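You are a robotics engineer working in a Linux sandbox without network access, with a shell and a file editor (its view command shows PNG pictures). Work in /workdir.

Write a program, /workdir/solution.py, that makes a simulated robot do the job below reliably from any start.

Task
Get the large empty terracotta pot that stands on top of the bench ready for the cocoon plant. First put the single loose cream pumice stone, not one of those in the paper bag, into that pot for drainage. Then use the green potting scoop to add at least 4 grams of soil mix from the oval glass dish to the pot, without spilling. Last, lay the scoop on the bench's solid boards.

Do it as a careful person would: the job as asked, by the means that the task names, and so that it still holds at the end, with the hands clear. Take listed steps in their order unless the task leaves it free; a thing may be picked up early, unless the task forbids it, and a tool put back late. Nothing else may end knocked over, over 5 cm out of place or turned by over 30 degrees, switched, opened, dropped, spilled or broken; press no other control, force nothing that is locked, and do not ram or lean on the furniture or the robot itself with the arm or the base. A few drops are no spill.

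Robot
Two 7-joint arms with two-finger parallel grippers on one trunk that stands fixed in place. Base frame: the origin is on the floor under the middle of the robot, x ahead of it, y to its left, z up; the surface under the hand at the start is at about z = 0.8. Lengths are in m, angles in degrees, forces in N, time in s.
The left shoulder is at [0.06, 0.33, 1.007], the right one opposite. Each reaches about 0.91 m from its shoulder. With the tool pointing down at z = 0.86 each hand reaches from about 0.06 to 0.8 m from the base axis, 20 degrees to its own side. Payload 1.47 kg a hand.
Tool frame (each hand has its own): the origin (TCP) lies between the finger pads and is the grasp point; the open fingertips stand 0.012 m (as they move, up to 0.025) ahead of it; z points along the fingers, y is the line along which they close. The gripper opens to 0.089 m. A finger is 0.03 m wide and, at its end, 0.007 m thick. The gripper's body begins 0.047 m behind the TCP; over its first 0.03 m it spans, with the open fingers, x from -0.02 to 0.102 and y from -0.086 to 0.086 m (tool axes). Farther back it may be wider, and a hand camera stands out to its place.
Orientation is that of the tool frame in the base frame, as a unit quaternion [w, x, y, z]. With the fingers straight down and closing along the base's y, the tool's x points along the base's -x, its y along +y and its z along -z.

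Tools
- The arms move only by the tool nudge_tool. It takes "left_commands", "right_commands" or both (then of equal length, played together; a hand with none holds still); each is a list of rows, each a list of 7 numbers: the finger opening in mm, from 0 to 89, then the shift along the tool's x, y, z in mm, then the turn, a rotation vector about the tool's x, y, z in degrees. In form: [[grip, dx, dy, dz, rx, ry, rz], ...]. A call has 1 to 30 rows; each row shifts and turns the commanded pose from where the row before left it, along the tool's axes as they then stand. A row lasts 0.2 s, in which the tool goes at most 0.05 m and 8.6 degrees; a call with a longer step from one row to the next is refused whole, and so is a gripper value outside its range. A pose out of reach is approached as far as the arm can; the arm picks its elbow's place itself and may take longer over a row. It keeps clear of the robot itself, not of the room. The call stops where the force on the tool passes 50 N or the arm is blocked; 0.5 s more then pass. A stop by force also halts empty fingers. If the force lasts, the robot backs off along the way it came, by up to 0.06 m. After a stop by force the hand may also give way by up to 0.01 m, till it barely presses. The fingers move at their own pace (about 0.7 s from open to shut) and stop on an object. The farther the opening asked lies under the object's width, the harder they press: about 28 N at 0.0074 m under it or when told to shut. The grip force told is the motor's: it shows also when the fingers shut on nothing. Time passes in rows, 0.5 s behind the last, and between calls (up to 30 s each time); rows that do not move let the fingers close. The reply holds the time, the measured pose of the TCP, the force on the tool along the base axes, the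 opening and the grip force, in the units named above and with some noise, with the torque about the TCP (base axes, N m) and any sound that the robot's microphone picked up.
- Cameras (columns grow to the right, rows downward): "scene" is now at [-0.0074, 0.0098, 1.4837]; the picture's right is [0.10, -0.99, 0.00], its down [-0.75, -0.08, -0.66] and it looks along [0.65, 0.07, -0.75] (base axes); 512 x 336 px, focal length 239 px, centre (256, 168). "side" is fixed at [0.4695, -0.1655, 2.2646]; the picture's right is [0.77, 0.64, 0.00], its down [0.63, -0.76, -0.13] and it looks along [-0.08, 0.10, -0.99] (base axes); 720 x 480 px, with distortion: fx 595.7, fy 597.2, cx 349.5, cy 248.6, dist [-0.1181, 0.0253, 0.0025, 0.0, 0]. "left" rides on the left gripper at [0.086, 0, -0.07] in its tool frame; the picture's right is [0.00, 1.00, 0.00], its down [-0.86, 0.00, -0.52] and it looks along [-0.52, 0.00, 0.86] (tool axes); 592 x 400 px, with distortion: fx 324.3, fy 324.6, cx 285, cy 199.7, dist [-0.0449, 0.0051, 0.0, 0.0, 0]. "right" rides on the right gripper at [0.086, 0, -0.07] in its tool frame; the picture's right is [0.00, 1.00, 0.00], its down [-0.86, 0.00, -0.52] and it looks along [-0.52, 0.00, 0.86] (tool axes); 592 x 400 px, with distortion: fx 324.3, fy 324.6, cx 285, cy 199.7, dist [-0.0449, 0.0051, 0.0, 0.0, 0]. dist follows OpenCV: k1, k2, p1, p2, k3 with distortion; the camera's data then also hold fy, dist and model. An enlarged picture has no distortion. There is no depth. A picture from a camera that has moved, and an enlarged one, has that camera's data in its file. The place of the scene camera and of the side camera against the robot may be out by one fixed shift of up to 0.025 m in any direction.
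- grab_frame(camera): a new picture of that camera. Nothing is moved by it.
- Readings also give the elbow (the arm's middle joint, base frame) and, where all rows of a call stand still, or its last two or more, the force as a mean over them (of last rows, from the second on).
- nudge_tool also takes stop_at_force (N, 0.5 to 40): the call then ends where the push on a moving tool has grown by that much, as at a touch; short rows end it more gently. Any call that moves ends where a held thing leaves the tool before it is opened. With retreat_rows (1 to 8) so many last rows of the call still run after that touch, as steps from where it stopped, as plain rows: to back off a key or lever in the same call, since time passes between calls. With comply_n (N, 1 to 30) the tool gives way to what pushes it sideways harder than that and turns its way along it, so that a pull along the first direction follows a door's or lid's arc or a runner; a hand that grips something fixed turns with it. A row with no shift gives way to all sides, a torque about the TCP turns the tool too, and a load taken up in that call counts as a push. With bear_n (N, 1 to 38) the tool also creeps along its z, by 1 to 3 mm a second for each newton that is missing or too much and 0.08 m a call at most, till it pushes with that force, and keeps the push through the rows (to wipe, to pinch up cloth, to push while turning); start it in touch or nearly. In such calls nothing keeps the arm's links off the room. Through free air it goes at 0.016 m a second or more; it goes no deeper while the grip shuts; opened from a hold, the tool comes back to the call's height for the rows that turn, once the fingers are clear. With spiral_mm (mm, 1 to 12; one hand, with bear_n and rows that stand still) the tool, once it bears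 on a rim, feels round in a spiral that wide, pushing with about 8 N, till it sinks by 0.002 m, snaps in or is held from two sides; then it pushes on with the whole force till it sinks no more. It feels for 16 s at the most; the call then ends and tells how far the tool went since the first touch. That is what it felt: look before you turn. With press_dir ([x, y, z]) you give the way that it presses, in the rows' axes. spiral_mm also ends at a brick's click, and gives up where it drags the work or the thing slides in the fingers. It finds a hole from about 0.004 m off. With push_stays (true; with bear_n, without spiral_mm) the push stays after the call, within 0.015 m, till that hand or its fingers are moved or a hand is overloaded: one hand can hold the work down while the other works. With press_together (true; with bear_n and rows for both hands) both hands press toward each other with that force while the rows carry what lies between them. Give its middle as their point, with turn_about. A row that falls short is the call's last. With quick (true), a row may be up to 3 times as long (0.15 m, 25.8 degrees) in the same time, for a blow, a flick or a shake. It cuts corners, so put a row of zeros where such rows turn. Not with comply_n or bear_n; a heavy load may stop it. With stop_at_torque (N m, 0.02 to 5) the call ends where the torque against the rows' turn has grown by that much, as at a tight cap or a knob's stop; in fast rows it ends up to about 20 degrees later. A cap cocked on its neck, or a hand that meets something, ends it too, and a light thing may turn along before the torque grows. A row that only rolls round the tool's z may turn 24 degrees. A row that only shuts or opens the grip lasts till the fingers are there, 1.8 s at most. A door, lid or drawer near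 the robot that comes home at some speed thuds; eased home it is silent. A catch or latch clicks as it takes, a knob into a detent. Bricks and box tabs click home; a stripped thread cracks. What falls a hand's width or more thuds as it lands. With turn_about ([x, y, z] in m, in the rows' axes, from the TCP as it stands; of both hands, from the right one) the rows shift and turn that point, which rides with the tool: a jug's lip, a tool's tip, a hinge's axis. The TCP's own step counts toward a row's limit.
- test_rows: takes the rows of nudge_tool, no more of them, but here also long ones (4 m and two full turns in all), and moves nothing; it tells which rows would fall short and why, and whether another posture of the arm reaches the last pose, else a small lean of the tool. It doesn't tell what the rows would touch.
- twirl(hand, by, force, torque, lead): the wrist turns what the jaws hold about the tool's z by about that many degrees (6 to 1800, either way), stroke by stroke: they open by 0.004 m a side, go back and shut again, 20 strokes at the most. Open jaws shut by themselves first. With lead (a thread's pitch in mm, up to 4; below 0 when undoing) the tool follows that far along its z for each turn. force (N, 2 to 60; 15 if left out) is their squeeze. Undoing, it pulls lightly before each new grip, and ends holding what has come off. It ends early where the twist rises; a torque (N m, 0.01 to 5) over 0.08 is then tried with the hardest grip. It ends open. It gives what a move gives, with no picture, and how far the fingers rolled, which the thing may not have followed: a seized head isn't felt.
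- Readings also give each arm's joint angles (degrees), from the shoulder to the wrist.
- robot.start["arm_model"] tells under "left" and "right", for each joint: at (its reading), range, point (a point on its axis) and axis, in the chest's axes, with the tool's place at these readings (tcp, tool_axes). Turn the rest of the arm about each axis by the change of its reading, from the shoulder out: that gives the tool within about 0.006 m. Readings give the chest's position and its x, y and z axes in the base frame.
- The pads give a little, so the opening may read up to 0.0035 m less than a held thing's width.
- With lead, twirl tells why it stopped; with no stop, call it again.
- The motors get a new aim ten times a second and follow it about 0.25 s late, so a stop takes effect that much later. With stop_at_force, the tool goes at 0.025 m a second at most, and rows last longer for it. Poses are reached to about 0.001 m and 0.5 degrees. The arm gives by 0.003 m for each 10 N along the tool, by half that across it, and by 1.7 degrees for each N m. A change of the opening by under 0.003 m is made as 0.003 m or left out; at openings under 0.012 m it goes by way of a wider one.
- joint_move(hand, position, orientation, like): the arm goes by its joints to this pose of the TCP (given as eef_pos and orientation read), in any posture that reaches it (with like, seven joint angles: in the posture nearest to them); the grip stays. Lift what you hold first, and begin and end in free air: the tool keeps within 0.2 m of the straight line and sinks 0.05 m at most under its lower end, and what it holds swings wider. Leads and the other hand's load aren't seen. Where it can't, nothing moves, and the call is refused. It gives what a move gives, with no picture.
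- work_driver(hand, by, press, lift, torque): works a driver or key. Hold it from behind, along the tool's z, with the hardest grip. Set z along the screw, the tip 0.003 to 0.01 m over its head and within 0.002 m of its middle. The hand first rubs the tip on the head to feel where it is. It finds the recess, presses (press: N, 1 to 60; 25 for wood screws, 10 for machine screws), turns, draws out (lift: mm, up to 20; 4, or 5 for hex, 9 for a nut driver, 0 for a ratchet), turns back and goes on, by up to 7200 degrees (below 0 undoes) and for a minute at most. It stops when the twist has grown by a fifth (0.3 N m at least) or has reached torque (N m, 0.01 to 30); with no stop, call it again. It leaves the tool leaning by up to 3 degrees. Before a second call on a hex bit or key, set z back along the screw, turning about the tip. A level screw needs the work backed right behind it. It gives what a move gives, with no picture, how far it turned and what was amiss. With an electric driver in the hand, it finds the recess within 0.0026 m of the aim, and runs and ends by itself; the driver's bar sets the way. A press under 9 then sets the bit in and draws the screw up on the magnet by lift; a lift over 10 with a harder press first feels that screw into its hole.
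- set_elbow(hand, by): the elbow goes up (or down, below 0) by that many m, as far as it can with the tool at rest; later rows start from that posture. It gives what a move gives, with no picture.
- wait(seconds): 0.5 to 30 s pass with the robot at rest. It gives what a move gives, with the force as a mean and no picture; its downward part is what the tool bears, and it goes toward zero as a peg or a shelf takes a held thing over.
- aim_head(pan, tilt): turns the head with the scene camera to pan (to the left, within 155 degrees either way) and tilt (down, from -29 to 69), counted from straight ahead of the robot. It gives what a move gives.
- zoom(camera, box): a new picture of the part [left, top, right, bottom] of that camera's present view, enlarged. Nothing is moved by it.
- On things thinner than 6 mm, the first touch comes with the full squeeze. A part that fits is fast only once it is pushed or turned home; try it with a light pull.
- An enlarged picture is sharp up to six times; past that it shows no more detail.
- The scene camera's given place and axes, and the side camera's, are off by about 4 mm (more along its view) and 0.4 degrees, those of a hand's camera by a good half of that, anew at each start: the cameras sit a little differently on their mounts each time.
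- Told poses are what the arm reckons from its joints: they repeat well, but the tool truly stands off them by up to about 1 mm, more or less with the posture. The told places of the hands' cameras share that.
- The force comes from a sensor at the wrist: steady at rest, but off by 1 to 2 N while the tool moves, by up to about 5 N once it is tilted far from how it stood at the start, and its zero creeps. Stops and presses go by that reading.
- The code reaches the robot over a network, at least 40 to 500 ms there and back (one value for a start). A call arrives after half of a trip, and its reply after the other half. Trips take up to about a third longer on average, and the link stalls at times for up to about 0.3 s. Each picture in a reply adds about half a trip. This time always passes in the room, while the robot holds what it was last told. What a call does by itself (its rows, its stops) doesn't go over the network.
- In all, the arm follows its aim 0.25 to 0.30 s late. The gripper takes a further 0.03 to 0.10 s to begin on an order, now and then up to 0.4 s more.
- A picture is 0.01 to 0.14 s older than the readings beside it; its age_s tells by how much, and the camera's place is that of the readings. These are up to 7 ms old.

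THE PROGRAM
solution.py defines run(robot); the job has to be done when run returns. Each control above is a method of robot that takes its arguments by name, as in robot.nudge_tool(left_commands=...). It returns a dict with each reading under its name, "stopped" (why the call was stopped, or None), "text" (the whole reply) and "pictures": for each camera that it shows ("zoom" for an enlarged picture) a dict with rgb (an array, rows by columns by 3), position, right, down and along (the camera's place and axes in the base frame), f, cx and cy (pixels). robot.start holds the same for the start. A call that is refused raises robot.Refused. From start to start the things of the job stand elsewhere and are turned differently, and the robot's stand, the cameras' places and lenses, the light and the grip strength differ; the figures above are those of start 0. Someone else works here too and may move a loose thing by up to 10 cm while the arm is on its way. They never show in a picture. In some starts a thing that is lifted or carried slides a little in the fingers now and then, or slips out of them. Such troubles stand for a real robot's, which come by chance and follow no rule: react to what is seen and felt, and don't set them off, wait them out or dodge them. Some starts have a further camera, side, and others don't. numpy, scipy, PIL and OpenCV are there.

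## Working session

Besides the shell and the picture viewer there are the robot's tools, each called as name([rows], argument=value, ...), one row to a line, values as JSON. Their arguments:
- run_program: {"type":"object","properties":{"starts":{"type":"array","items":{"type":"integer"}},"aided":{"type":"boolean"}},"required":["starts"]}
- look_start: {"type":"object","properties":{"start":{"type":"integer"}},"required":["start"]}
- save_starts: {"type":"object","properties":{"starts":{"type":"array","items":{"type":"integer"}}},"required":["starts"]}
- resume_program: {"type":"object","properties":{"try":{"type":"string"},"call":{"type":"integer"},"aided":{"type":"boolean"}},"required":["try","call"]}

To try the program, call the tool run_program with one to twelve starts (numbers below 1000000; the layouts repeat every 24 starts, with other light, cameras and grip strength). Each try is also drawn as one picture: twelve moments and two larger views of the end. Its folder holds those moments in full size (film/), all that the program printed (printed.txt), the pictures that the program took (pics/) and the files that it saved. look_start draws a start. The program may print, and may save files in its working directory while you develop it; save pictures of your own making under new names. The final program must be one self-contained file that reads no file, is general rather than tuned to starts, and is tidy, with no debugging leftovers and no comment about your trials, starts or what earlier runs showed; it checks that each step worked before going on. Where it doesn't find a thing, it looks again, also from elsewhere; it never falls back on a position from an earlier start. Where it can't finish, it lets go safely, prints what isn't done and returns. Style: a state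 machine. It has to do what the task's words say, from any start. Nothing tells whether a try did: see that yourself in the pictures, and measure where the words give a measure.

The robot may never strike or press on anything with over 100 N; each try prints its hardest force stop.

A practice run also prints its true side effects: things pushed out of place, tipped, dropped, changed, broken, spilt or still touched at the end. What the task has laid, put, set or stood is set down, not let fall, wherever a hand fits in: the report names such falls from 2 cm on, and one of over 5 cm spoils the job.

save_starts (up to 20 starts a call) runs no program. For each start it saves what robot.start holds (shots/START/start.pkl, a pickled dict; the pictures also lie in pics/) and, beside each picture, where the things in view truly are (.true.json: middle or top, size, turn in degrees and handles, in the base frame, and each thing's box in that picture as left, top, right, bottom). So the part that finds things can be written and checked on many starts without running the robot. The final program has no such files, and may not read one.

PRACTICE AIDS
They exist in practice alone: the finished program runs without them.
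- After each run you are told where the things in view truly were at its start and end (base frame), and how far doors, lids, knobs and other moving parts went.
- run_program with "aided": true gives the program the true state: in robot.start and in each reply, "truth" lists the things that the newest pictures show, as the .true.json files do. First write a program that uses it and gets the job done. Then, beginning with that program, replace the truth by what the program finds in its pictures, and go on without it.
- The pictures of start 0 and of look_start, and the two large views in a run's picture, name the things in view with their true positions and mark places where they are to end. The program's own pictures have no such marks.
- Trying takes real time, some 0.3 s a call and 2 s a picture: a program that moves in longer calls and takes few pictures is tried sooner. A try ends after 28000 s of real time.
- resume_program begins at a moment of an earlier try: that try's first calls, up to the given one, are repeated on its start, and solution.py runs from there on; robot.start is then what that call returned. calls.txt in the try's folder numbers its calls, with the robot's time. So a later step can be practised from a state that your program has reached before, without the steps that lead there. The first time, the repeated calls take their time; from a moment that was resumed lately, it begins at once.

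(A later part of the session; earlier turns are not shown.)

run_program(starts=[192,121,126,309,311,312])

```text
start 192: the program ran to its end; ended at 305 s after 148 calls; force stops 0; side effects: none; picture: runs/027_start192/film.png
truly, at the start (base frame, m): pumice stone middle [0.36, 0.382, 0.811], turned -6.0 degrees; large terracotta pot middle [0.388, -0.229, 0.849], turned -116.0 degrees; green potting scoop middle [0.402, -0.37, 0.804], turned 9.0 degrees; oval glass dish middle [0.39, 0.1, 0.826], turned -90.0 degrees; potting bench top [0.46, 0.05, 0.8], turned -90.0 degrees; cocoon plant leaf middle [0.528, -0.027, 0.805], turned 40.0 degrees; cocoon plant leaf middle [0.583, 0.041, 0.805], turned -70.0 degrees; sprung prong of the tweezer spoon middle [0.565, 0.261, 0.805], turned to -0.0 degrees (shut 0.0, open 15.0); tool drawer middle [0.416, 0.05, 0.705], slid to 0.0 (shut 0.0, open 0.32); cocoon plant leaf middle [0.572, -0.103, 0.805], turned -140.0 degrees; tweezer spoon middle [0.581, 0.285, 0.805], turned 70.0 degrees; cream glazed pot middle [0.575, -0.335, 0.858], turned -90.0 degrees; shrivelled leaf middle [0.543, -0.182, 0.803], turned -55.0 degrees
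truly, at the end (base frame, m): pumice stone middle [0.364, -0.24, 0.815], turned -78.0 degrees; large terracotta pot middle [0.388, -0.229, 0.849], turned -116.0 degrees; green potting scoop middle [0.4, -0.418, 0.804], turned 59.0 degrees; oval glass dish middle [0.39, 0.1, 0.826], turned -90.0 degrees; potting bench top [0.46, 0.05, 0.8], turned -90.0 degrees; lid middle [0.6, 0.605, 0.894], turned -90.0 degrees; pebble cup middle [0.575, -0.495, 0.838], turned -90.0 degrees; fertiliser jar middle [0.6, 0.605, 0.849], turned -90.0 degrees; cream glazed pot middle [0.575, -0.335, 0.858], turned -90.0 degrees; fertiliser saucer middle [0.625, 0.44, 0.809], turned -90.0 degrees; kitchen scale tare button middle [0.509, 0.74, 0.819], slid to -0.0 (shut 0.0, open 0.002); moisture meter middle [0.675, -0.668, 0.813], turned -90.0 degrees; tweezer spoon middle [0.581, 0.285, 0.805], turned 70.0 degrees; pot saucer middle [0.575, -0.71, 0.81], turned -90.0 degrees; sprung prong of the tweezer spoon middle [0.565, 0.261, 0.805], turned to -0.0 degrees (shut 0.0, open 15.0)
truly, parts that move: sprung prong of the tweezer spoon turns from 0 (shut) to 15 (open) degrees: -0 at the start, -0 to -0 on the way, -0 at the end; tool drawer slides from 0 (shut) to 320 (open) mm: 0 at the start, 0 to 0 on the way, 0 at the end; kitchen scale tare button slides from 0 (shut) to 2 (open) mm: -0 at the start, -0 to -0 on the way, -0 at the end; label drawer slides from 0 (shut) to 320 (open) mm: 0 at the start, 0 to 0 on the way, 0 at the end; cloth drawer slides from 0 (shut) to 320 (open) mm: 0 at the start, 0 to 0 on the way, 0 at the end
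pour: soil stays in the scoop
recover: the right hand lost what it held
soil area 34.2 poured 18.2 {'survey': 3, 'pick_scoop': 3, 'dig': 2, 'pour': 2, 'recover': 2, 'lay_scoop': 2}
Done: the stone and the soil mix are in the pot, and the scoop lies on the bench.

start 121: the program ran to its end; ended at 244 s after 146 calls; force stops 0; side effects: none; picture: runs/027_start121/film.png
truly, at the start (base frame, m): pumice stone middle [0.357, 0.313, 0.811], turned -39.0 degrees; large terracotta pot middle [0.408, -0.222, 0.849], turned 143.0 degrees; green potting scoop middle [0.343, -0.392, 0.804], turned -148.0 degrees; oval glass dish middle [0.361, 0.105, 0.826], turned -88.0 degrees; potting bench top [0.46, 0.05, 0.8], turned -90.0 degrees; cream glazed pot middle [0.575, -0.335, 0.858], turned -90.0 degrees; shrivelled leaf middle [0.543, -0.182, 0.803], turned -55.0 degrees; cocoon plant leaf middle [0.572, -0.103, 0.805], turned -140.0 degrees; pebble cup middle [0.575, -0.495, 0.838], turned -90.0 degrees; cocoon plant leaf middle [0.528, -0.028, 0.805], turned 40.0 degrees; cocoon plant leaf middle [0.583, 0.041, 0.805], turned -70.0 degrees
truly, at the end (base frame, m): pumice stone middle [0.389, -0.211, 0.819], turned -121.0 degrees; large terracotta pot middle [0.408, -0.222, 0.849], turned 143.0 degrees; green potting scoop middle [0.413, -0.383, 0.804], turned -146.0 degrees; oval glass dish middle [0.361, 0.105, 0.826], turned -88.0 degrees; potting bench top [0.46, 0.05, 0.8], turned -90.0 degrees; lid middle [0.6, 0.605, 0.894], turned -90.0 degrees; pebble cup middle [0.575, -0.495, 0.838], turned -90.0 degrees; fertiliser jar middle [0.6, 0.605, 0.849], turned -90.0 degrees; cream glazed pot middle [0.575, -0.335, 0.858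], turned -90.0 degrees; fertiliser saucer middle [0.625, 0.44, 0.809], turned -90.0 degrees; kitchen scale tare button middle [0.509, 0.74, 0.819], slid to -0.0 (shut 0.0, open 0.002); tweezer spoon middle [0.581, 0.285, 0.805], turned 70.0 degrees; moisture meter middle [0.675, -0.668, 0.813], turned -90.0 degrees; pot saucer middle [0.575, -0.71, 0.81], turned -90.0 degrees; sprung prong of the tweezer spoon middle [0.565, 0.261, 0.805], turned to -0.0 degrees (shut 0.0, open 15.0)
truly, parts that move: sprung prong of the tweezer spoon turns from 0 (shut) to 15 (open) degrees: -0 at the start, -0 to -0 on the way, -0 at the end; kitchen scale tare button slides from 0 (shut) to 2 (open) mm: -0 at the start, -0 to -0 on the way, -0 at the end; tool drawer slides from 0 (shut) to 320 (open) mm: 0 at the start, 0 to 0 on the way, 0 at the end; label drawer slides from 0 (shut) to 320 (open) mm: 0 at the start, 0 to 0 on the way, 0 at the end; cloth drawer slides from 0 (shut) to 320 (open) mm: 0 at the start, 0 to 0 on the way, 0 at the end
pick_scoop: the right hand lost what it held
pick_scoop: the fingers met something on their way down
pick_scoop: the fingers met something on their way down
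pick_scoop: the fingers met something on their way down
pick_scoop: the fingers met something on their way down
pick_scoop: the fingers met something on their way down
pick_scoop: the right hand lost what it held
pick_scoop: the fingers met something on their way down
Not done: the pot is not seen to hold 4 g of soil mix; the scoop has not been laid on the boards.

start 126: the program ran to its end; ended at 170 s after 85 calls; force stops 0; side effects: none; picture: runs/027_start126/film.png
truly, at the start (base frame, m): pumice stone middle [0.468, 0.358, 0.811], turned 89.0 degrees; large terracotta pot middle [0.471, -0.194, 0.849], turned -80.0 degrees; green potting scoop middle [0.395, -0.336, 0.804], turned -19.0 degrees; oval glass dish middle [0.369, 0.105, 0.826], turned -80.0 degrees; potting bench top [0.51, 0.05, 0.8], turned -90.0 degrees; cocoon plant leaf middle [0.578, -0.028, 0.805], turned 40.0 degrees; cream glazed pot middle [0.625, -0.335, 0.858], turned -90.0 degrees; shrivelled leaf middle [0.593, -0.182, 0.803], turned -55.0 degrees
truly, at the end (base frame, m): pumice stone middle [0.476, -0.19, 0.818], turned 48.0 degrees; large terracotta pot middle [0.471, -0.194, 0.849], turned -80.0 degrees; green potting scoop middle [0.391, -0.337, 0.804], turned 120.0 degrees; oval glass dish middle [0.369, 0.105, 0.826], turned -80.0 degrees; potting bench top [0.51, 0.05, 0.8], turned -90.0 degrees; lid middle [0.65, 0.605, 0.894], turned -90.0 degrees; pebble cup middle [0.625, -0.495, 0.838], turned -90.0 degrees; fertiliser jar middle [0.65, 0.605, 0.849], turned -90.0 degrees; cream glazed pot middle [0.625, -0.335, 0.858], turned -90.0 degrees; fertiliser saucer middle [0.675, 0.44, 0.809], turned -90.0 degrees; kitchen scale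 tare button middle [0.559, 0.74, 0.819], slid to -0.0 (shut 0.0, open 0.002)
truly, parts that move: kitchen scale tare button slides from 0 (shut) to 2 (open) mm: -0 at the start, -0 to -0 on the way, -0 at the end; sprung prong of the tweezer spoon turns from 0 (shut) to 15 (open) degrees: -0 at the start, -0 to -0 on the way, -0 at the end; label drawer slides from 0 (shut) to 320 (open) mm: 0 at the start, 0 to 0 on the way, 0 at the end; tool drawer slides from 0 (shut) to 320 (open) mm: 0 at the start, 0 to 0 on the way, 0 at the end; cloth drawer slides from 0 (shut) to 320 (open) mm: 0 at the start, 0 to 0 on the way, 0 at the end
soil area 31.3 poured 11.8 {'survey': 2}
Done: the stone and the soil mix are in the pot, and the scoop lies on the bench.

start 309: the program ran to its end; ended at 176 s after 118 calls; force stops 0; side effects: none; picture: runs/027_start309/film.png
truly, at the start (base frame, m): pumice stone middle [0.301, 0.503, 0.811], turned 88.0 degrees; large terracotta pot middle [0.409, -0.197, 0.849], turned 39.0 degrees; green potting scoop middle [0.286, -0.397, 0.804], turned 57.0 degrees; oval glass dish middle [0.353, 0.151, 0.826], turned -93.0 degrees; potting bench top [0.46, 0.05, 0.8], turned -90.0 degrees; cocoon plant leaf middle [0.528, -0.028, 0.805], turned 40.0 degrees; cocoon plant leaf middle [0.583, 0.041, 0.805], turned -70.0 degrees; sprung prong of the tweezer spoon middle [0.565, 0.261, 0.805], turned to -0.0 degrees (shut 0.0, open 15.0); cocoon plant leaf middle [0.572, -0.103, 0.805], turned -140.0 degrees; tool drawer middle [0.416, 0.05, 0.705], slid to 0.0 (shut 0.0, open 0.32); shrivelled leaf middle [0.543, -0.182, 0.803], turned -55.0 degrees; tweezer spoon middle [0.581, 0.285, 0.805], turned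 70.0 degrees; cream glazed pot middle [0.575, -0.335, 0.858], turned -90.0 degrees
truly, at the end (base frame, m): pumice stone middle [0.398, -0.199, 0.818], turned 28.0 degrees; large terracotta pot middle [0.409, -0.197, 0.849], turned 39.0 degrees; green potting scoop middle [0.3, -0.413, 0.804], turned 90.0 degrees; oval glass dish middle [0.353, 0.151, 0.826], turned -93.0 degrees; potting bench top [0.46, 0.05, 0.8], turned -90.0 degrees; lid middle [0.6, 0.605, 0.894], turned -90.0 degrees; pebble cup middle [0.575, -0.495, 0.838], turned -90.0 degrees; fertiliser jar middle [0.6, 0.605, 0.849], turned -90.0 degrees; cream glazed pot middle [0.575, -0.335, 0.858], turned -90.0 degrees; fertiliser saucer middle [0.625, 0.44, 0.809], turned -90.0 degrees; kitchen scale tare button middle [0.509, 0.74, 0.819], slid to -0.0 (shut 0.0, open 0.002); moisture meter middle [0.675, -0.668, 0.813], turned -90.0 degrees; tweezer spoon middle [0.581, 0.285, 0.805], turned 70.0 degrees; pot saucer middle [0.575, -0.71, 0.81], turned -90.0 degrees; sprung prong of the tweezer spoon middle [0.565, 0.261, 0.805], turned to -0.0 degrees (shut 0.0, open 15.0)
truly, parts that move: sprung prong of the tweezer spoon turns from 0 (shut) to 15 (open) degrees: -0 at the start, -0 to -0 on the way, -0 at the end; tool drawer slides from 0 (shut) to 320 (open) mm: 0 at the start, 0 to 0 on the way, 0 at the end; kitchen scale tare button slides from 0 (shut) to 2 (open) mm: -0 at the start, -0 to -0 on the way, -0 at the end; label drawer slides from 0 (shut) to 320 (open) mm: 0 at the start, 0 to 0 on the way, 0 at the end; cloth drawer slides from 0 (shut) to 320 (open) mm: 0 at the start, 0 to 0 on the way, 0 at the end
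pick_scoop: the right hand lost what it held
pick_scoop: the right hand lost what it held
soil area 33.4 poured 12.0 {'survey': 4, 'pick_scoop': 3, 'recover': 2}
Done: the stone and the soil mix are in the pot, and the scoop lies on the bench.

start 311: the program ran to its end; ended at 154 s after 95 calls; force stops 0; side effects: none; picture: runs/027_start311/film.png
truly, at the start (base frame, m): pumice stone middle [0.463, 0.383, 0.811], turned 78.0 degrees; large terracotta pot middle [0.361, -0.157, 0.849], turned 166.0 degrees; green potting scoop middle [0.346, -0.367, 0.804], turned 33.0 degrees; oval glass dish middle [0.44, 0.1, 0.826], turned -90.0 degrees; potting bench top [0.51, 0.05, 0.8], turned -90.0 degrees; cocoon plant leaf middle [0.578, -0.028, 0.805], turned 40.0 degrees; cocoon plant leaf middle [0.633, 0.041, 0.805], turned -70.0 degrees; shrivelled leaf middle [0.593, -0.182, 0.803], turned -55.0 degrees
truly, at the end (base frame, m): pumice stone middle [0.356, -0.16, 0.818], turned -4.0 degrees; large terracotta pot middle [0.361, -0.157, 0.849], turned 166.0 degrees; green potting scoop middle [0.392, -0.426, 0.804], turned 60.0 degrees; oval glass dish middle [0.44, 0.1, 0.826], turned -90.0 degrees; potting bench top [0.51, 0.05, 0.8], turned -90.0 degrees; lid middle [0.65, 0.605, 0.894], turned -90.0 degrees; pebble cup middle [0.625, -0.495, 0.838], turned -90.0 degrees; fertiliser jar middle [0.65, 0.605, 0.849], turned -90.0 degrees; cream glazed pot middle [0.625, -0.335, 0.858], turned -90.0 degrees; fertiliser saucer middle [0.675, 0.44, 0.809], turned -90.0 degrees; kitchen scale tare button middle [0.559, 0.74, 0.819], slid to -0.0 (shut 0.0, open 0.002)
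truly, parts that move: kitchen scale tare button slides from 0 (shut) to 2 (open) mm: -0 at the start, -0 to -0 on the way, -0 at the end; sprung prong of the tweezer spoon turns from 0 (shut) to 15 (open) degrees: -0 at the start, -0 to -0 on the way, -0 at the end; label drawer slides from 0 (shut) to 320 (open) mm: 0 at the start, 0 to 0 on the way, 0 at the end; tool drawer slides from 0 (shut) to 320 (open) mm: 0 at the start, 0 to 0 on the way, 0 at the end; cloth drawer slides from 0 (shut) to 320 (open) mm: 0 at the start, 0 to 0 on the way, 0 at the end
soil area 46.6 poured 16.1 {'survey': 2}
Done: the stone and the soil mix are in the pot, and the scoop lies on the bench.

start 312: the program ran to its end; ended at 161 s after 85 calls; force stops 0; side effects: none; picture: runs/027_start312/film.png
truly, at the start (base frame, m): pumice stone middle [0.36, 0.382, 0.811], turned -6.0 degrees; large terracotta pot middle [0.388, -0.229, 0.849], turned -116.0 degrees; green potting scoop middle [0.402, -0.37, 0.804], turned 9.0 degrees; oval glass dish middle [0.39, 0.1, 0.826], turned -90.0 degrees; potting bench top [0.46, 0.05, 0.8], turned -90.0 degrees; cocoon plant leaf middle [0.528, -0.028, 0.805], turned 40.0 degrees; shrivelled leaf middle [0.543, -0.182, 0.803], turned -55.0 degrees; cream glazed pot middle [0.575, -0.335, 0.858], turned -90.0 degrees; cocoon plant leaf middle [0.583, 0.041, 0.805], turned -70.0 degrees; cocoon plant leaf middle [0.572, -0.103, 0.805], turned -140.0 degrees; sprung prong of the tweezer spoon middle [0.565, 0.261, 0.805], turned to -0.0 degrees (shut 0.0, open 15.0); tool drawer middle [0.416, 0.05, 0.705], slid to 0.0 (shut 0.0, open 0.32)
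truly, at the end (base frame, m): pumice stone middle [0.389, -0.227, 0.817], turned -57.0 degrees; large terracotta pot middle [0.388, -0.229, 0.849], turned -116.0 degrees; green potting scoop middle [0.415, -0.413, 0.804], turned 60.0 degrees; oval glass dish middle [0.39, 0.1, 0.826], turned -90.0 degrees; potting bench top [0.46, 0.05, 0.8], turned -90.0 degrees; lid middle [0.6, 0.605, 0.894], turned -90.0 degrees; pebble cup middle [0.575, -0.495, 0.838], turned -90.0 degrees; fertiliser jar middle [0.6, 0.605, 0.849], turned -90.0 degrees; cream glazed pot middle [0.575, -0.335, 0.858], turned -90.0 degrees; fertiliser saucer middle [0.625, 0.44, 0.809], turned -90.0 degrees; kitchen scale tare button middle [0.509, 0.74, 0.819], slid to -0.0 (shut 0.0, open 0.002); moisture meter middle [0.675, -0.668, 0.813], turned -90.0 degrees; tweezer spoon middle [0.581, 0.285, 0.805], turned 70.0 degrees; pot saucer middle [0.575, -0.71, 0.81], turned -90.0 degrees; sprung prong of the tweezer spoon middle [0.565, 0.261, 0.805], turned to -0.0 degrees (shut 0.0, open 15.0)
truly, parts that move: sprung prong of the tweezer spoon turns from 0 (shut) to 15 (open) degrees: -0 at the start, -0 to -0 on the way, -0 at the end; tool drawer slides from 0 (shut) to 320 (open) mm: 0 at the start, 0 to 0 on the way, 0 at the end; kitchen scale tare button slides from 0 (shut) to 2 (open) mm: -0 at the start, -0 to -0 on the way, -0 at the end; label drawer slides from 0 (shut) to 320 (open) mm: 0 at the start, 0 to 0 on the way, 0 at the end; cloth drawer slides from 0 (shut) to 320 (open) mm: 0 at the start, 0 to 0 on the way, 0 at the end
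soil area 36.9 poured 12.8 {'survey': 2}
Done: the stone and the soil mix are in the pot, and the scoop lies on the bench.
```

```bash
cd /workdir/runs; grep -n "" 027_start121/log.txt | sed -n '50,135p' | cut -c1-170
```

```text
50:lean 26
51:  nudge t 59.5 right (0.4401 -0.4999 1.16) w 0.0888 F (-0.3 -0.1 0.3) (4 -10 -24 95 -4 94 -20) None
52:  joint t 63.5 right (0.3593 -0.3826 1.05) w 0.0888 (-42 -22 37 120 -5 96 136) None
53:  nudge t 64.4 right (0.3588 -0.3812 1.031) w 0.0888 F (-0.1 -1.3 -0.3) (-42 -22 37 123 -5 94 136) None
54:scoop 0.855 (0.344 -0.39 0.8112) 215
55:scoop at (0.343 -0.3897 0.8112) -147.5
56:  nudge t 66.7 right (0.3554 -0.3822 0.9005) w 0.0341 F (0.3 -1.3 0) (-42 -14 41 139 -6 73 147) None
57:scoop 0.8506 (0.343 -0.3897 0.8112) 215
58:scoop at (0.3444 -0.3892 0.8112) -147.5
59:  nudge t 68.4 right (0.3563 -0.3818 0.8609) w 0.0341 F (0 -1 -0.3) (-43 -8 42 142 -10 66 151) None
60:  nudge t 71.1 right (0.356 -0.3824 0.8286) w 0.0341 F (-0.4 -1.5 0.9) (-44 -2 43 143 -14 61 156) stopped in row 10 (right hand): the force on the tool changed by as m
61:  nudge t 72 right (0.3559 -0.3825 0.831) w 0.0341 F (-0.1 -1.4 0.2) (-43 -3 43 143 -14 62 156) None
62:  nudge t 73.3 right (0.356 -0.3825 0.8309) w 0.0101 F (-0.3 -1.1 -0.1) (-43 -2 43 143 -14 62 156) None
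63:  nudge t 74.6 right (0.3559 -0.3823 0.8507) w 0.0101 F (-0.2 -1.3 0) (-43 -6 42 142 -11 65 153) None
64:inward (0.06 0 0)
65:  nudge t 76.5 right (0.4158 -0.3826 0.9301) w 0 F (-0.3 -1.2 -0.2) (-42 -2 41 124 -13 80 152) stopped in row 6 (right hand): the held thing left the tool; the command
66:!! the right hand lost what it held
67:== recover 76.5
68:  nudge t 77.5 right (0.4155 -0.3826 0.9605) w 0 F (-0.3 -1.4 0.1) (-41 -4 41 121 -11 84 150) None
69:  nudge t 79 right (0.4157 -0.3824 0.9602) w 0.0888 F (-0.2 -1.4 0.2) (-41 -4 41 121 -11 84 150) None
70:== survey 79
71:  nudge t 80.3 right (0.4156 -0.3831 1.05) w 0.0888 F (-0.4 -1.3 -0.1) (-41 -7 39 109 -10 98 145) None
72:  joint t 84.5 right (0.4401 -0.4999 1.16) w 0.0888 (-12 -10 -10 95 -2 94 -22) None
73:pot 0.9118 (0.4067 -0.222 0.898)
74:dish 0.8969 (0.36 0.102 0.84) 90
75:scoop 0.859 (0.416 -0.382 0.8112) 220
76:== pick_scoop 84.5
77:lean 26
78:  nudge t 86.9 right (0.4401 -0.4998 1.16) w 0.0888 F (0 -0.2 0.2) (-12 -10 -10 95 -2 94 -22) None
79:  joint t 91.1 right (0.4265 -0.3734 1.05) w 0.0888 (-9 -5 12 108 -14 98 144) None
80:  nudge t 92 right (0.4266 -0.3734 1.031) w 0.0888 F (-0.8 -1.1 -0.1) (-9 -5 12 111 -14 94 145) None
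81:scoop 0.9261 (0.412 -0.382 0.8112) 215
82:scoop at (0.4122 -0.3809 0.8112) -146
83:  nudge t 94.3 right (0.4238 -0.3736 0.9007) w 0.0341 F (0.2 -1.6 -0.2) (-9 2 11 125 -15 76 154) None
84:scoop 0.9109 (0.4102 -0.3829 0.8112) 215
85:scoop at (0.4141 -0.3805 0.8112) -146.2
86:  nudge t 96 right (0.425 -0.3727 0.8606) w 0.0341 F (-0.5 -1.2 -0.1) (-9 6 11 127 -16 70 156) None
87:  nudge t 98.3 right (0.4254 -0.3723 0.8392) w 0.0341 F (-1.4 -1.6 0.7) (-9 8 10 129 -16 66 157) stopped in row 8 (right hand): the force on the tool changed by as muc
88:!! the fingers met something on their way down
89:== recover 98.3
90:  nudge t 100 right (0.4259 -0.3719 0.96) w 0.0341 F (-0.5 -1.4 -0.1) (-8 -2 10 119 -13 85 152) None
91:  nudge t 101.3 right (0.4259 -0.3718 0.9599) w 0.0888 F (-0.2 -1 -0.2) (-8 -1 10 119 -13 85 152) None
92:== survey 101.3
93:  nudge t 102.9 right (0.4266 -0.3723 1.049) w 0.0888 F (-0.5 -1.6 -0.2) (-8 -4 10 107 -13 99 149) None
94:  joint t 107.2 right (0.4404 -0.5001 1.16) w 0.0888 (-11 -10 -11 95 -2 94 -22) None
95:pot 0.9044 (0.4069 -0.2221 0.898)
96:dish 0.8953 (0.36 0.102 0.84) 90
97:scoop 0.8561 (0.416 -0.382 0.8112) 220
98:== pick_scoop 107.2
99:lean 26
100:  nudge t 109.6 right (0.4405 -0.5001 1.16) w 0.0888 F (0.1 -0.2 -0.1) (-11 -10 -11 95 -2 94 -22) None
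101:  joint t 113.8 right (0.4264 -0.3731 1.05) w 0.0888 (-8 -5 11 108 -15 98 144) None
102:  nudge t 114.7 right (0.4272 -0.3731 1.03) w 0.0888 F (-0.3 -1 0.2) (-8 -5 11 111 -15 94 144) None
103:scoop 0.9225 (0.412 -0.382 0.8112) 215
104:scoop at (0.4126 -0.381 0.8112) -146
105:  nudge t 117 right (0.4243 -0.3732 0.8998) w 0.0336 F (0.1 -1.3 -0.3) (-9 2 10 125 -14 75 154) None
106:scoop 0.9147 (0.4106 -0.383 0.8112) 215
107:scoop at (0.4142 -0.3803 0.8112) -146.2
108:  nudge t 118.7 right (0.4251 -0.372 0.8609) w 0.0336 F (-0.4 -1 -0.1) (-8 6 10 127 -15 70 156) None
109:  nudge t 120.8 right (0.4261 -0.3727 0.8416) w 0.0336 F (-1.2 -1.7 1.1) (-8 8 10 128 -16 67 157) stopped in row 7 (right hand): the force on the tool changed by as m
110:!! the fingers met something on their way down
111:== recover 120.8
112:  nudge t 122.4 right (0.4257 -0.3716 0.9604) w 0.0336 F (-0.6 -1.1 -0.2) (-8 -1 10 119 -13 85 152) None
113:  nudge t 123.7 right (0.4259 -0.3716 0.9601) w 0.0883 F (0 -0.9 -0.2) (-8 -1 10 119 -13 85 152) None
114:== survey 123.7
115:  nudge t 125 right (0.4257 -0.372 1.05) w 0.0883 F (0.5 -1.5 -0.7) (-7 -4 10 107 -13 99 149) None
116:  joint t 129.3 right (0.4399 -0.5001 1.16) w 0.0883 (-10 -9 -12 95 -2 94 -22) None
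117:pot 0.9147 (0.4069 -0.2221 0.898)
118:dish 0.8964 (0.36 0.102 0.84) 90
119:scoop 0.8573 (0.416 -0.382 0.8112) 220
120:== pick_scoop 129.3
121:lean 26
122:  nudge t 131.8 right (0.4399 -0.5 1.16) w 0.0883 F (-0.1 0.1 0.3) (-10 -9 -12 95 -2 94 -22) None
123:  joint t 136 right (0.4267 -0.3729 1.05) w 0.0883 (-8 -5 11 108 -14 98 144) None
124:  nudge t 136.9 right (0.4263 -0.3737 1.03) w 0.0883 F (0 -1.4 -0.2) (-7 -5 11 111 -15 94 145) None
125:scoop 0.9225 (0.412 -0.382 0.8112) 215
126:scoop at (0.4129 -0.381 0.8112) -146
127:  nudge t 139.2 right (0.4246 -0.3731 0.9011) w 0.0343 F (-0.1 -1.3 0) (-8 2 10 125 -14 76 154) None
128:scoop 0.9225 (0.4109 -0.383 0.8112) 215
129:scoop at (0.4139 -0.3808 0.8112) -146.2
130:  nudge t 140.9 right (0.4257 -0.3731 0.8603) w 0.0343 F (-0.1 -0.8 0) (-8 7 9 127 -16 70 156) None
131:  nudge t 142.9 right (0.4254 -0.3725 0.8415) w 0.0343 F (-0.4 -0.7 -0.4) (-8 8 9 128 -16 67 157) stopped in row 7 (right hand): the force on the tool changed by as m
132:!! the fingers met something on their way down
133:== recover 142.9
134:  nudge t 144.4 right (0.4254 -0.3738 0.9609) w 0.0343 F (0.1 -1.3 -0.2) (-7 -1 9 119 -13 85 152) None
135:  nudge t 145.8 right (0.4256 -0.3735 0.9606) w 0.0888 F (0.4 -1.2 -0.1) (-7 -1 9 119 -13 85 152) None
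```

```bash
cd /workdir/runs; grep -n "" 027_start192/log.txt | sed -n '50,150p' | cut -c1-150
```

```text
50:lean 26
51:  nudge t 67.8 right (0.4396 -0.5002 1.16) w 0.0888 F (-0.1 -0.1 -0.1) (3 -10 -24 95 -4 94 -20) None
52:  joint t 70.1 right (0.3999 -0.3771 1.05) w 0.0888 (-3 -48 -7 151 1 52 -14) None
53:  nudge t 71.2 right (0.4007 -0.377 1.03) w 0.0888 F (-0.8 0 -0.3) (-3 -48 -7 154 1 48 -15) None
54:scoop 0.9448 (0.404 -0.372 0.8112) 10
55:scoop at (0.4025 -0.3719 0.8112) 10.06
56:  nudge t 74.1 right (0.3887 -0.3741 0.9006) w 0.0335 F (-0.4 0.4 -0.1) (0 -40 -15 172 2 23 -24) None
57:scoop 0.9353 (0.4025 -0.3719 0.8112) 10
58:scoop at (0.4013 -0.3717 0.8112) 9.908
59:  nudge t 76.4 right (0.3878 -0.3747 0.8602) w 0.0335 F (-0.7 0 -0.7) (4 -31 -18 174 3 12 -26) None
60:  nudge t 79.6 right (0.3883 -0.3739 0.8278) w 0.0335 F (-0.5 0.1 0.5) (13 -22 -27 176 7 0 -30) stopped in row 10 (right hand): the force on the to
61:  nudge t 80.8 right (0.3881 -0.3738 0.8298) w 0.0335 F (-0.7 0.1 -0.3) (12 -23 -26 176 6 1 -30) None
62:  nudge t 82.4 right (0.3883 -0.3738 0.83) w 0.0096 F (-0.9 0.4 -0.1) (12 -23 -26 176 6 1 -30) None
63:  nudge t 84 right (0.3878 -0.3739 0.8501) w 0.0096 F (-0.7 0.2 -0.5) (6 -29 -19 175 4 8 -27) None
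64:inward (0 0 0)
65:  nudge t 86.5 right (0.3886 -0.3745 1.049) w 0.0096 F (-0.5 0 -0.5) (-1 -51 -10 152 1 54 -20) None
66:== dig 86.5
67:  joint t 89 right (0.462 -0.0321 1.05) w 0.0096 (26 4 10 99 1 77 -84) None
68:  nudge t 90.4 right (0.4626 -0.034 1.025) w 0.0096 F (0.1 0 -0.3) (26 4 10 103 1 73 -84) None
69:hold 1 (0.0044 0.002 0.021) 21.89 0.1906 load 0
70:  nudge t 92.6 right (0.4498 -0.013 0.9765) w 0.0096 F (-0.3 -0.1 -0.3) (29 6 12 108 -5 66 -76) None
71:dish 0.8719 (0.384 0.102 0.84) 80
72:  nudge t 94.8 right (0.4503 -0.018 0.9602) w 0.0096 F (-0.4 -0.1 -0.4) (32 8 13 108 -16 68 -68) None
73:  nudge t 101.2 right (0.4229 0.0314 0.8899) w 0.0096 F (-0.2 -0.6 -0.1) (32 14 16 112 -12 56 -65) None
74:  nudge t 104.3 right (0.4249 0.0254 0.933) w 0.0085 F (0.6 0.1 -0.4) (19 8 18 116 24 55 -96) None
75:hold 0.8785 (-0.0129 0.0023 0.0142) 27.98 0.5829 load 7.53
76:  nudge t 112 right (0.4107 0.0362 0.9314) w 0.0081 F (0.9 0.1 -0.1) (12 -3 28 135 53 32 -127) None
77:  nudge t 113.7 right (0.4167 0.0401 0.9333) w 0.0081 F (0.5 -0.6 -0.3) (11 9 26 116 29 55 -100) None
78:hold 0.8738 (-0.0213 0.0029 0.011) 32.15 0.5054 load 11.46
79:  nudge t 116 right (0.4082 0.0548 0.9765) w 0.0081 F (1.4 0.1 -0.1) (10 6 26 114 34 60 -101) None
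80:== pour 116
81:  nudge t 121.2 right (0.4123 -0.2795 0.9765) w 0.0081 F (1.2 0.4 -0.1) (-10 -8 2 126 25 84 -135) None
82:pot 0.9111 (0.388 -0.2264 0.898)
83:hold 0.8692 (-0.0195 0.0028 0.0119) 33.91 2.236 load 11.78
84:  nudge t 129.2 right (0.3859 -0.2303 0.9709) w 0.0081 F (-1.8 -0.2 -0.6) (-15 -39 53 149 -19 57 -80) None
85:  nudge t 133.6 right (0.3731 -0.2074 0.9797) w 0.0081 F (-2.4 0 -0.5) (-23 -44 74 145 -26 65 -68) None
86:hold 0.9626 (-0.0203 0.0024 0.0121) 35.55 1.665 load 1.09
87:  nudge t 138.1 right (0.3678 -0.1979 0.9903) w 0.0075 F (-2.7 -0.1 -0.7) (-26 -45 80 142 -28 70 -66) None
88:hold 0.9626 (-0.0236 0.0022 0.0116) 39.07 1.206 load 1.93
89:  nudge t 142.7 right (0.3636 -0.1886 0.9933) w 0.0075 F (-3.3 -0.1 -0.8) (-28 -46 84 141 -29 72 -63) None
90:hold 0.9626 (-0.0239 0.0025 0.0123) 38.52 2.582 load 1.99
91:  nudge t 147.5 right (0.4096 -0.2709 0.9969) w 0.0075 F (1.1 0 -0.1) (-5 -13 -2 127 24 83 -134) None
92:!! soil stays in the scoop
93:== recover 147.5
94:  nudge t 152.5 right (0.4071 0.0389 0.9774) w 0 F (1.3 -0.1 0) (15 4 18 117 42 62 -110) stopped in row 21 (right hand): the held thing left the to
95:!! the right hand lost what it held
96:== recover 152.5
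97:  nudge t 154.3 right (0.407 0.0387 0.9776) w 0.0888 F (1.5 -0.1 0.1) (14 4 18 117 42 62 -110) None
98:== survey 154.3
99:  nudge t 155.9 right (0.4065 0.0383 1.05) w 0.0888 F (1.2 0.1 -0.2) (14 0 18 110 40 71 -103) None
100:  joint t 159.4 right (0.4406 -0.4997 1.16) w 0.0888 (-10 -9 -12 95 -2 94 -22) None
101:pot 0.8532 (0.3891 -0.2313 0.898)
102:dish 0.7999 (0.386 0.098 0.84) 90
103:scoop 0.8186 (0.444 0.004 0.8112) 120
104:== pick_scoop 159.4
105:lean None
106:== fetch_scoop 159.4
107:  nudge t 163.2 right (0.4405 -0.4997 1.16) w 0.0888 F (-0.1 0.4 0) (-10 -9 -12 95 -2 94 -22) None
108:  joint t 165.5 right (0.4058 -0.0287 1.101) w 0.0888 (39 -22 2 126 1 53 -1) None
109:patch 42.91 (0.4076 0.024 0.84) 0.1005 0.0191
110:  joint t 167.6 right (0.3336 -0.0615 1.101) w 0.0888 (43 -38 1 137 1 57 -1) None
111:patch 39.54 (0.4099 0.0232 0.84) 0.1023 0.0172
112:placed (0.4175 0.0015 0.8508) 112.3 -7.462
113:fetch (-0.05 0) 26 0
114:  nudge t 170 right (0.3338 -0.0613 1.101) w 0.0341 F (0 0.2 -0.2) (43 -38 1 136 1 57 -1) None
115:  joint t 172.8 right (0.4387 -0.0495 1.05) w 0.0341 (27 -4 3 109 14 74 -86) None
116:  nudge t 174.4 right (0.4379 -0.0492 0.9634) w 0.0341 F (0.6 0.2 0) (27 -1 4 120 16 60 -89) None
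117:  nudge t 180 right (0.4383 -0.0503 0.8754) w 0.0341 F (0.5 0 0.1) (27 6 4 127 18 46 -93) None
118:  nudge t 181.2 right (0.4385 -0.0506 0.8768) w 0.0341 F (0.3 0.1 0.1) (27 6 4 127 18 46 -93) None
119:  nudge t 182.7 right (0.4385 -0.0505 0.8767) w 0.0112 F (0.3 -0.1 0) (27 6 4 127 18 46 -93) None
120:  nudge t 184.3 right (0.4383 -0.05 0.8977) w 0.0112 F (0.3 -0.1 0.2) (27 4 4 126 17 49 -92) None
121:inward (0 0 0)
122:  nudge t 186.6 right (0.4389 -0.05 1.049) w 0.0112 F (0.5 0 -0.4) (26 -4 4 109 14 73 -86) None
123:== lay_scoop 186.6
124:  nudge t 191.8 right (0.3722 -0.4687 0.8748) w 0.0108 F (0.1 0.2 -0.4) (2 -18 -40 150 19 48 -109) None
125:hold 0.972 (0.0527 0.0027 0.0413) 23.08 0.0971 load 0
126:  nudge t 193.7 right (0.3664 -0.4722 0.853) w 0.0108 F (-0.1 0.2 -0.4) (5 -15 -44 152 25 46 -117) None
127:  nudge t 196.3 right (0.3668 -0.4726 0.8288) w 0.0108 F (0.2 0.2 0.2) (8 -9 -47 152 31 44 -124) stopped in row 8 (right hand): the force on the t
128:  nudge t 197.7 right (0.3667 -0.4726 0.8287) w 0.0345 F (0.3 0 -0.2) (8 -9 -47 152 31 44 -124) None
129:  nudge t 199.5 right (0.3664 -0.4731 0.8586) w 0.0345 F (0.2 -0.1 -0.2) (4 -16 -44 151 24 47 -116) None
130:  nudge t 201.4 right (0.3665 -0.4732 1.002) w 0.0888 F (0.4 0.3 -0.3) (-2 -30 -34 138 12 70 -98) None
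131:scoop 0.9484 (0.3973 -0.4167 0.8112) 65
132:== pick_scoop 201.4
133:lean 26
134:  nudge t 203.6 right (0.3665 -0.4733 1.002) w 0.0888 F (0.3 0 -0.1) (-2 -30 -34 138 12 70 -98) None
135:  nudge t 205 right (0.3661 -0.4733 1.051) w 0.0888 F (0.4 0.1 -0.4) (-2 -32 -33 132 12 77 -94) None
136:  joint t 206.3 right (0.3901 -0.4301 1.049) w 0.0888 (-2 -29 -25 131 15 76 -94) None
137:  nudge t 207.4 right (0.3902 -0.4306 1.032) w 0.0888 F (0.5 0 -0.3) (-3 -29 -26 134 15 73 -95) None
138:scoop 0.9467 (0.3978 -0.4159 0.8112) 65
139:scoop at (0.3963 -0.4168 0.8112) 65.15
140:  nudge t 210.4 right (0.39 -0.4296 0.9) w 0.0335 F (0.2 0.1 -0.3) (0 -20 -31 149 20 52 -107) None
141:scoop 0.9343 (0.3983 -0.4148 0.8112) 65
142:scoop at (0.3962 -0.4178 0.8112) 65.41
143:  nudge t 212.7 right (0.3903 -0.4304 0.861) w 0.0335 F (0.2 0.1 -0.1) (3 -14 -33 151 26 46 -113) None
144:  nudge t 215.7 right (0.391 -0.4304 0.8284) w 0.0341 F (-0.2 -0.2 0.6) (5 -8 -35 152 33 42 -121) stopped in row 10 (right hand): the force on the
145:  nudge t 216.9 right (0.3909 -0.4302 0.8307) w 0.0335 F (0.2 0.2 0.1) (5 -8 -35 152 33 42 -120) None
146:  nudge t 218.4 right (0.3909 -0.4301 0.8306) w 0.0096 F (0.3 0.4 -0.1) (5 -8 -35 152 33 42 -120) None
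147:  nudge t 220 right (0.3906 -0.4304 0.8498) w 0.0096 F (0.3 0.2 -0.1) (4 -12 -34 151 28 45 -116) None
148:inward (0.04 0 0)
149:  nudge t 222.8 right (0.4308 -0.4294 1.051) w 0.0096 F (0.3 0.4 -0.3) (3 -22 -28 126 17 74 -94) None
150:== dig 222.8
```

```bash
cd /workdir/runs; grep -n "" 027_start121/log.txt | sed -n '136,260p' | grep -v "scoop 0\|pot 0\|dish 0\|joint" | cut -c1-130 | tail -50; ls 027_start121/pics | tr '\n' ' '; ls 027_start192/pics | tr '\n' ' '
```

```text
158:== survey 168.5
159:  nudge t 169.8 right (0.4264 -0.3718 1.049) w 0.0888 F (-0.5 -1.3 -0.4) (-6 -4 8 107 -13 99 149) None
164:== pick_scoop 174.1
165:lean 26
166:  nudge t 176.5 right (0.4404 -0.5003 1.16) w 0.0888 F (-0.1 0.1 -0.2) (-10 -9 -13 95 -2 94 -22) None
168:  nudge t 181.7 right (0.4257 -0.3732 1.03) w 0.0888 F (-0.4 -1.1 0.5) (-7 -5 10 111 -15 94 145) None
170:scoop at (0.4132 -0.382 0.8112) -146.2
171:  nudge t 183.9 right (0.4258 -0.3742 0.9005) w 0.0336 F (0 -0.8 -0.3) (-7 2 9 125 -15 75 154) None
173:scoop at (0.4143 -0.3805 0.8112) -146.2
174:  nudge t 185.7 right (0.4252 -0.3729 0.8614) w 0.0336 F (-0.3 -1.2 0.3) (-7 6 9 127 -15 70 156) None
175:  nudge t 187.6 right (0.4254 -0.3737 0.8434) w 0.0336 F (-0.4 -1.2 -0.2) (-7 8 8 128 -16 67 157) stopped in row 6 (right hand
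176:!! the fingers met something on their way down
177:== recover 187.6
178:  nudge t 189.2 right (0.4254 -0.3722 0.9601) w 0.0336 F (-0.1 -1.2 0.1) (-6 -1 8 119 -13 85 152) None
179:  nudge t 190.5 right (0.4253 -0.3721 0.9606) w 0.0883 F (0.2 -1 -0.1) (-6 -1 8 119 -13 85 152) None
180:== survey 190.5
181:  nudge t 191.8 right (0.4264 -0.3726 1.049) w 0.0883 F (-0.1 -1.2 -0.4) (-6 -4 8 107 -13 99 149) None
186:== pick_scoop 196.1
187:lean 26
188:  nudge t 198.5 right (0.4401 -0.5 1.16) w 0.0883 F (-0.2 -0.3 0) (-10 -10 -13 96 -2 94 -22) None
190:  nudge t 203.7 right (0.4267 -0.3734 1.031) w 0.0883 F (0.2 -1 -0.3) (-7 -4 10 111 -15 95 145) None
192:scoop at (0.413 -0.3821 0.8112) -146.2
193:  nudge t 205.9 right (0.4245 -0.3741 0.901) w 0.0343 F (-0.2 -1 -0.1) (-7 3 9 124 -14 76 154) None
195:scoop at (0.4138 -0.3808 0.8112) -146.2
196:  nudge t 207.6 right (0.4254 -0.373 0.8605) w 0.0343 F (0.1 -1 0.4) (-7 6 8 128 -15 69 156) None
197:  nudge t 209.9 right (0.4245 -0.3736 0.8373) w 0.0343 F (0 -0.9 -0.2) (-7 8 8 129 -16 66 157) stopped in row 8 (right hand): 
198:  nudge t 210.8 right (0.4249 -0.3736 0.8394) w 0.0343 F (-0.5 -1.2 0.2) (-7 8 8 128 -16 66 157) None
199:  nudge t 212.2 right (0.425 -0.3735 0.8396) w 0 F (-0.3 -1.5 0.1) (-7 8 8 128 -16 66 157) None
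200:!! the right hand lost what it held
201:== recover 212.2
202:  nudge t 213.9 right (0.4252 -0.3732 0.9597) w 0 F (-0.1 -1.2 -0.3) (-6 -2 8 119 -13 85 152) None
203:  nudge t 215.4 right (0.4253 -0.3731 0.9601) w 0.0888 F (0 -1.2 0.2) (-6 -1 8 119 -13 85 152) None
204:== survey 215.4
205:  nudge t 216.7 right (0.4247 -0.3733 1.05) w 0.0888 F (-0.3 -1.2 -0.6) (-6 -4 8 107 -13 99 149) None
210:== pick_scoop 221
211:lean 26
212:  nudge t 223.4 right (0.4402 -0.4999 1.16) w 0.0888 F (0.1 -0.1 -0.3) (-9 -10 -13 95 -2 94 -22) None
214:  nudge t 228.5 right (0.4261 -0.373 1.03) w 0.0888 F (0 -1.2 -0.2) (-6 -5 10 111 -15 94 145) None
216:scoop at (0.4126 -0.3813 0.8112) -145.9
217:  nudge t 230.8 right (0.4234 -0.3735 0.9011) w 0.0341 F (0.3 -1 0.1) (-7 2 9 125 -14 76 154) None
219:scoop at (0.4139 -0.3807 0.8112) -146.2
220:  nudge t 232.5 right (0.425 -0.3725 0.8595) w 0.0341 F (-0.2 -1.1 0.2) (-7 6 8 127 -15 69 156) None
221:  nudge t 234.5 right (0.4256 -0.3734 0.8421) w 0.0341 F (0.1 -1.2 -0.2) (-7 8 8 128 -16 66 157) stopped in row 7 (right hand)
222:!! the fingers met something on their way down
223:== recover 234.5
224:  nudge t 236.1 right (0.4256 -0.3727 0.9604) w 0.0341 F (-0.2 -0.8 -0.2) (-6 -2 8 119 -13 85 152) None
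225:  nudge t 237.4 right (0.4257 -0.373 0.9602) w 0.0883 F (-0.3 -1 -0.4) (-6 -1 8 119 -13 85 152) None
226:== survey 237.4
227:  nudge t 238.7 right (0.4256 -0.3724 1.049) w 0.0883 F (0.2 -1.3 -0.4) (-6 -4 8 107 -13 99 149) None
232:== pick_scoop 243.2
000_left.json 000_left.png 000_right.json 000_right.png 000_scene.json 000_scene.png 000_side.json 000_side.png 005_scene.json 005_scene.png 007_right.json 007_right.png 009_scene.json 009_scene.png 010_zoom.json 010_zoom.png 015_left.json 015_left.png 017_left.json 017_left.png 026_left.json 026_left.png 039_left.json 039_left.png 040_left.json 040_left.png 044_scene.json 044_scene.png 049_right.json 049_right.png 051_right.json 051_right.png 065_scene.json 065_scene.png 070_right.json 070_right.png 072_right.json 072_right.png 081_scene.json 081_scene.png 086_right.json 086_right.png 088_right.json 088_right.png 097_scene.json 097_scene.png 102_right.json 102_right.png 104_right.json 104_right.png 112_scene.json 112_scene.png 116_right.json 116_right.png 119_right.json 119_right.png 127_scene.json 127_scene.png 131_right.json 131_right.png 134_right.json 134_right.png 142_scene.json 142_scene.png 146_right.json 146_right.png 148_right.json 148_right.png 159_scene.json 159_scene.png 163_right.json 163_right.png 165_right.json 165_right.png 173_scene.json 173_scene.png 000_left.json 000_left.png 000_right.json 000_right.png 000_scene.json 000_scene.png 000_side.json 000_side.png 005_scene.json 005_scene.png 007_right.json 007_right.png 010_scene.json 010_scene.png 011_zoom.json 011_zoom.png 016_left.json 016_left.png 018_left.json 018_left.png 028_left.json 028_left.png 041_left.json 041_left.png 042_left.json 042_left.png 046_scene.json 046_scene.png 051_right.json 051_right.png 053_right.json 053_right.png 065_right.json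 065_right.png 067_scene.json 067_scene.png 072_right.json 072_right.png 076_right.json 076_right.png 080_right.json 080_right.png 081_right.json 081_right.png 085_right.json 085_right.png 088_right.json 088_right.png 090_right.json 090_right.png 098_scene.json 098_scene.png 101_right.json 101_right.png 103_right.json 103_right.png 116_right.json 116_right.png 122_right.json 122_right.png 128_right.json 128_right.png 130_right.json 130_right.png 141_right.json 141_right.png 143_scene.json 143_scene.png 147_right.json 147_right.png 151_right.json 151_right.png 154_right.json 154_right.png 155_right.json 155_right.png 159_right.json 159_right.png 162_right.json 162_right.png 169_right.json 169_right.png 176_left.json 176_left.png 177_left.json 177_left.png 
```

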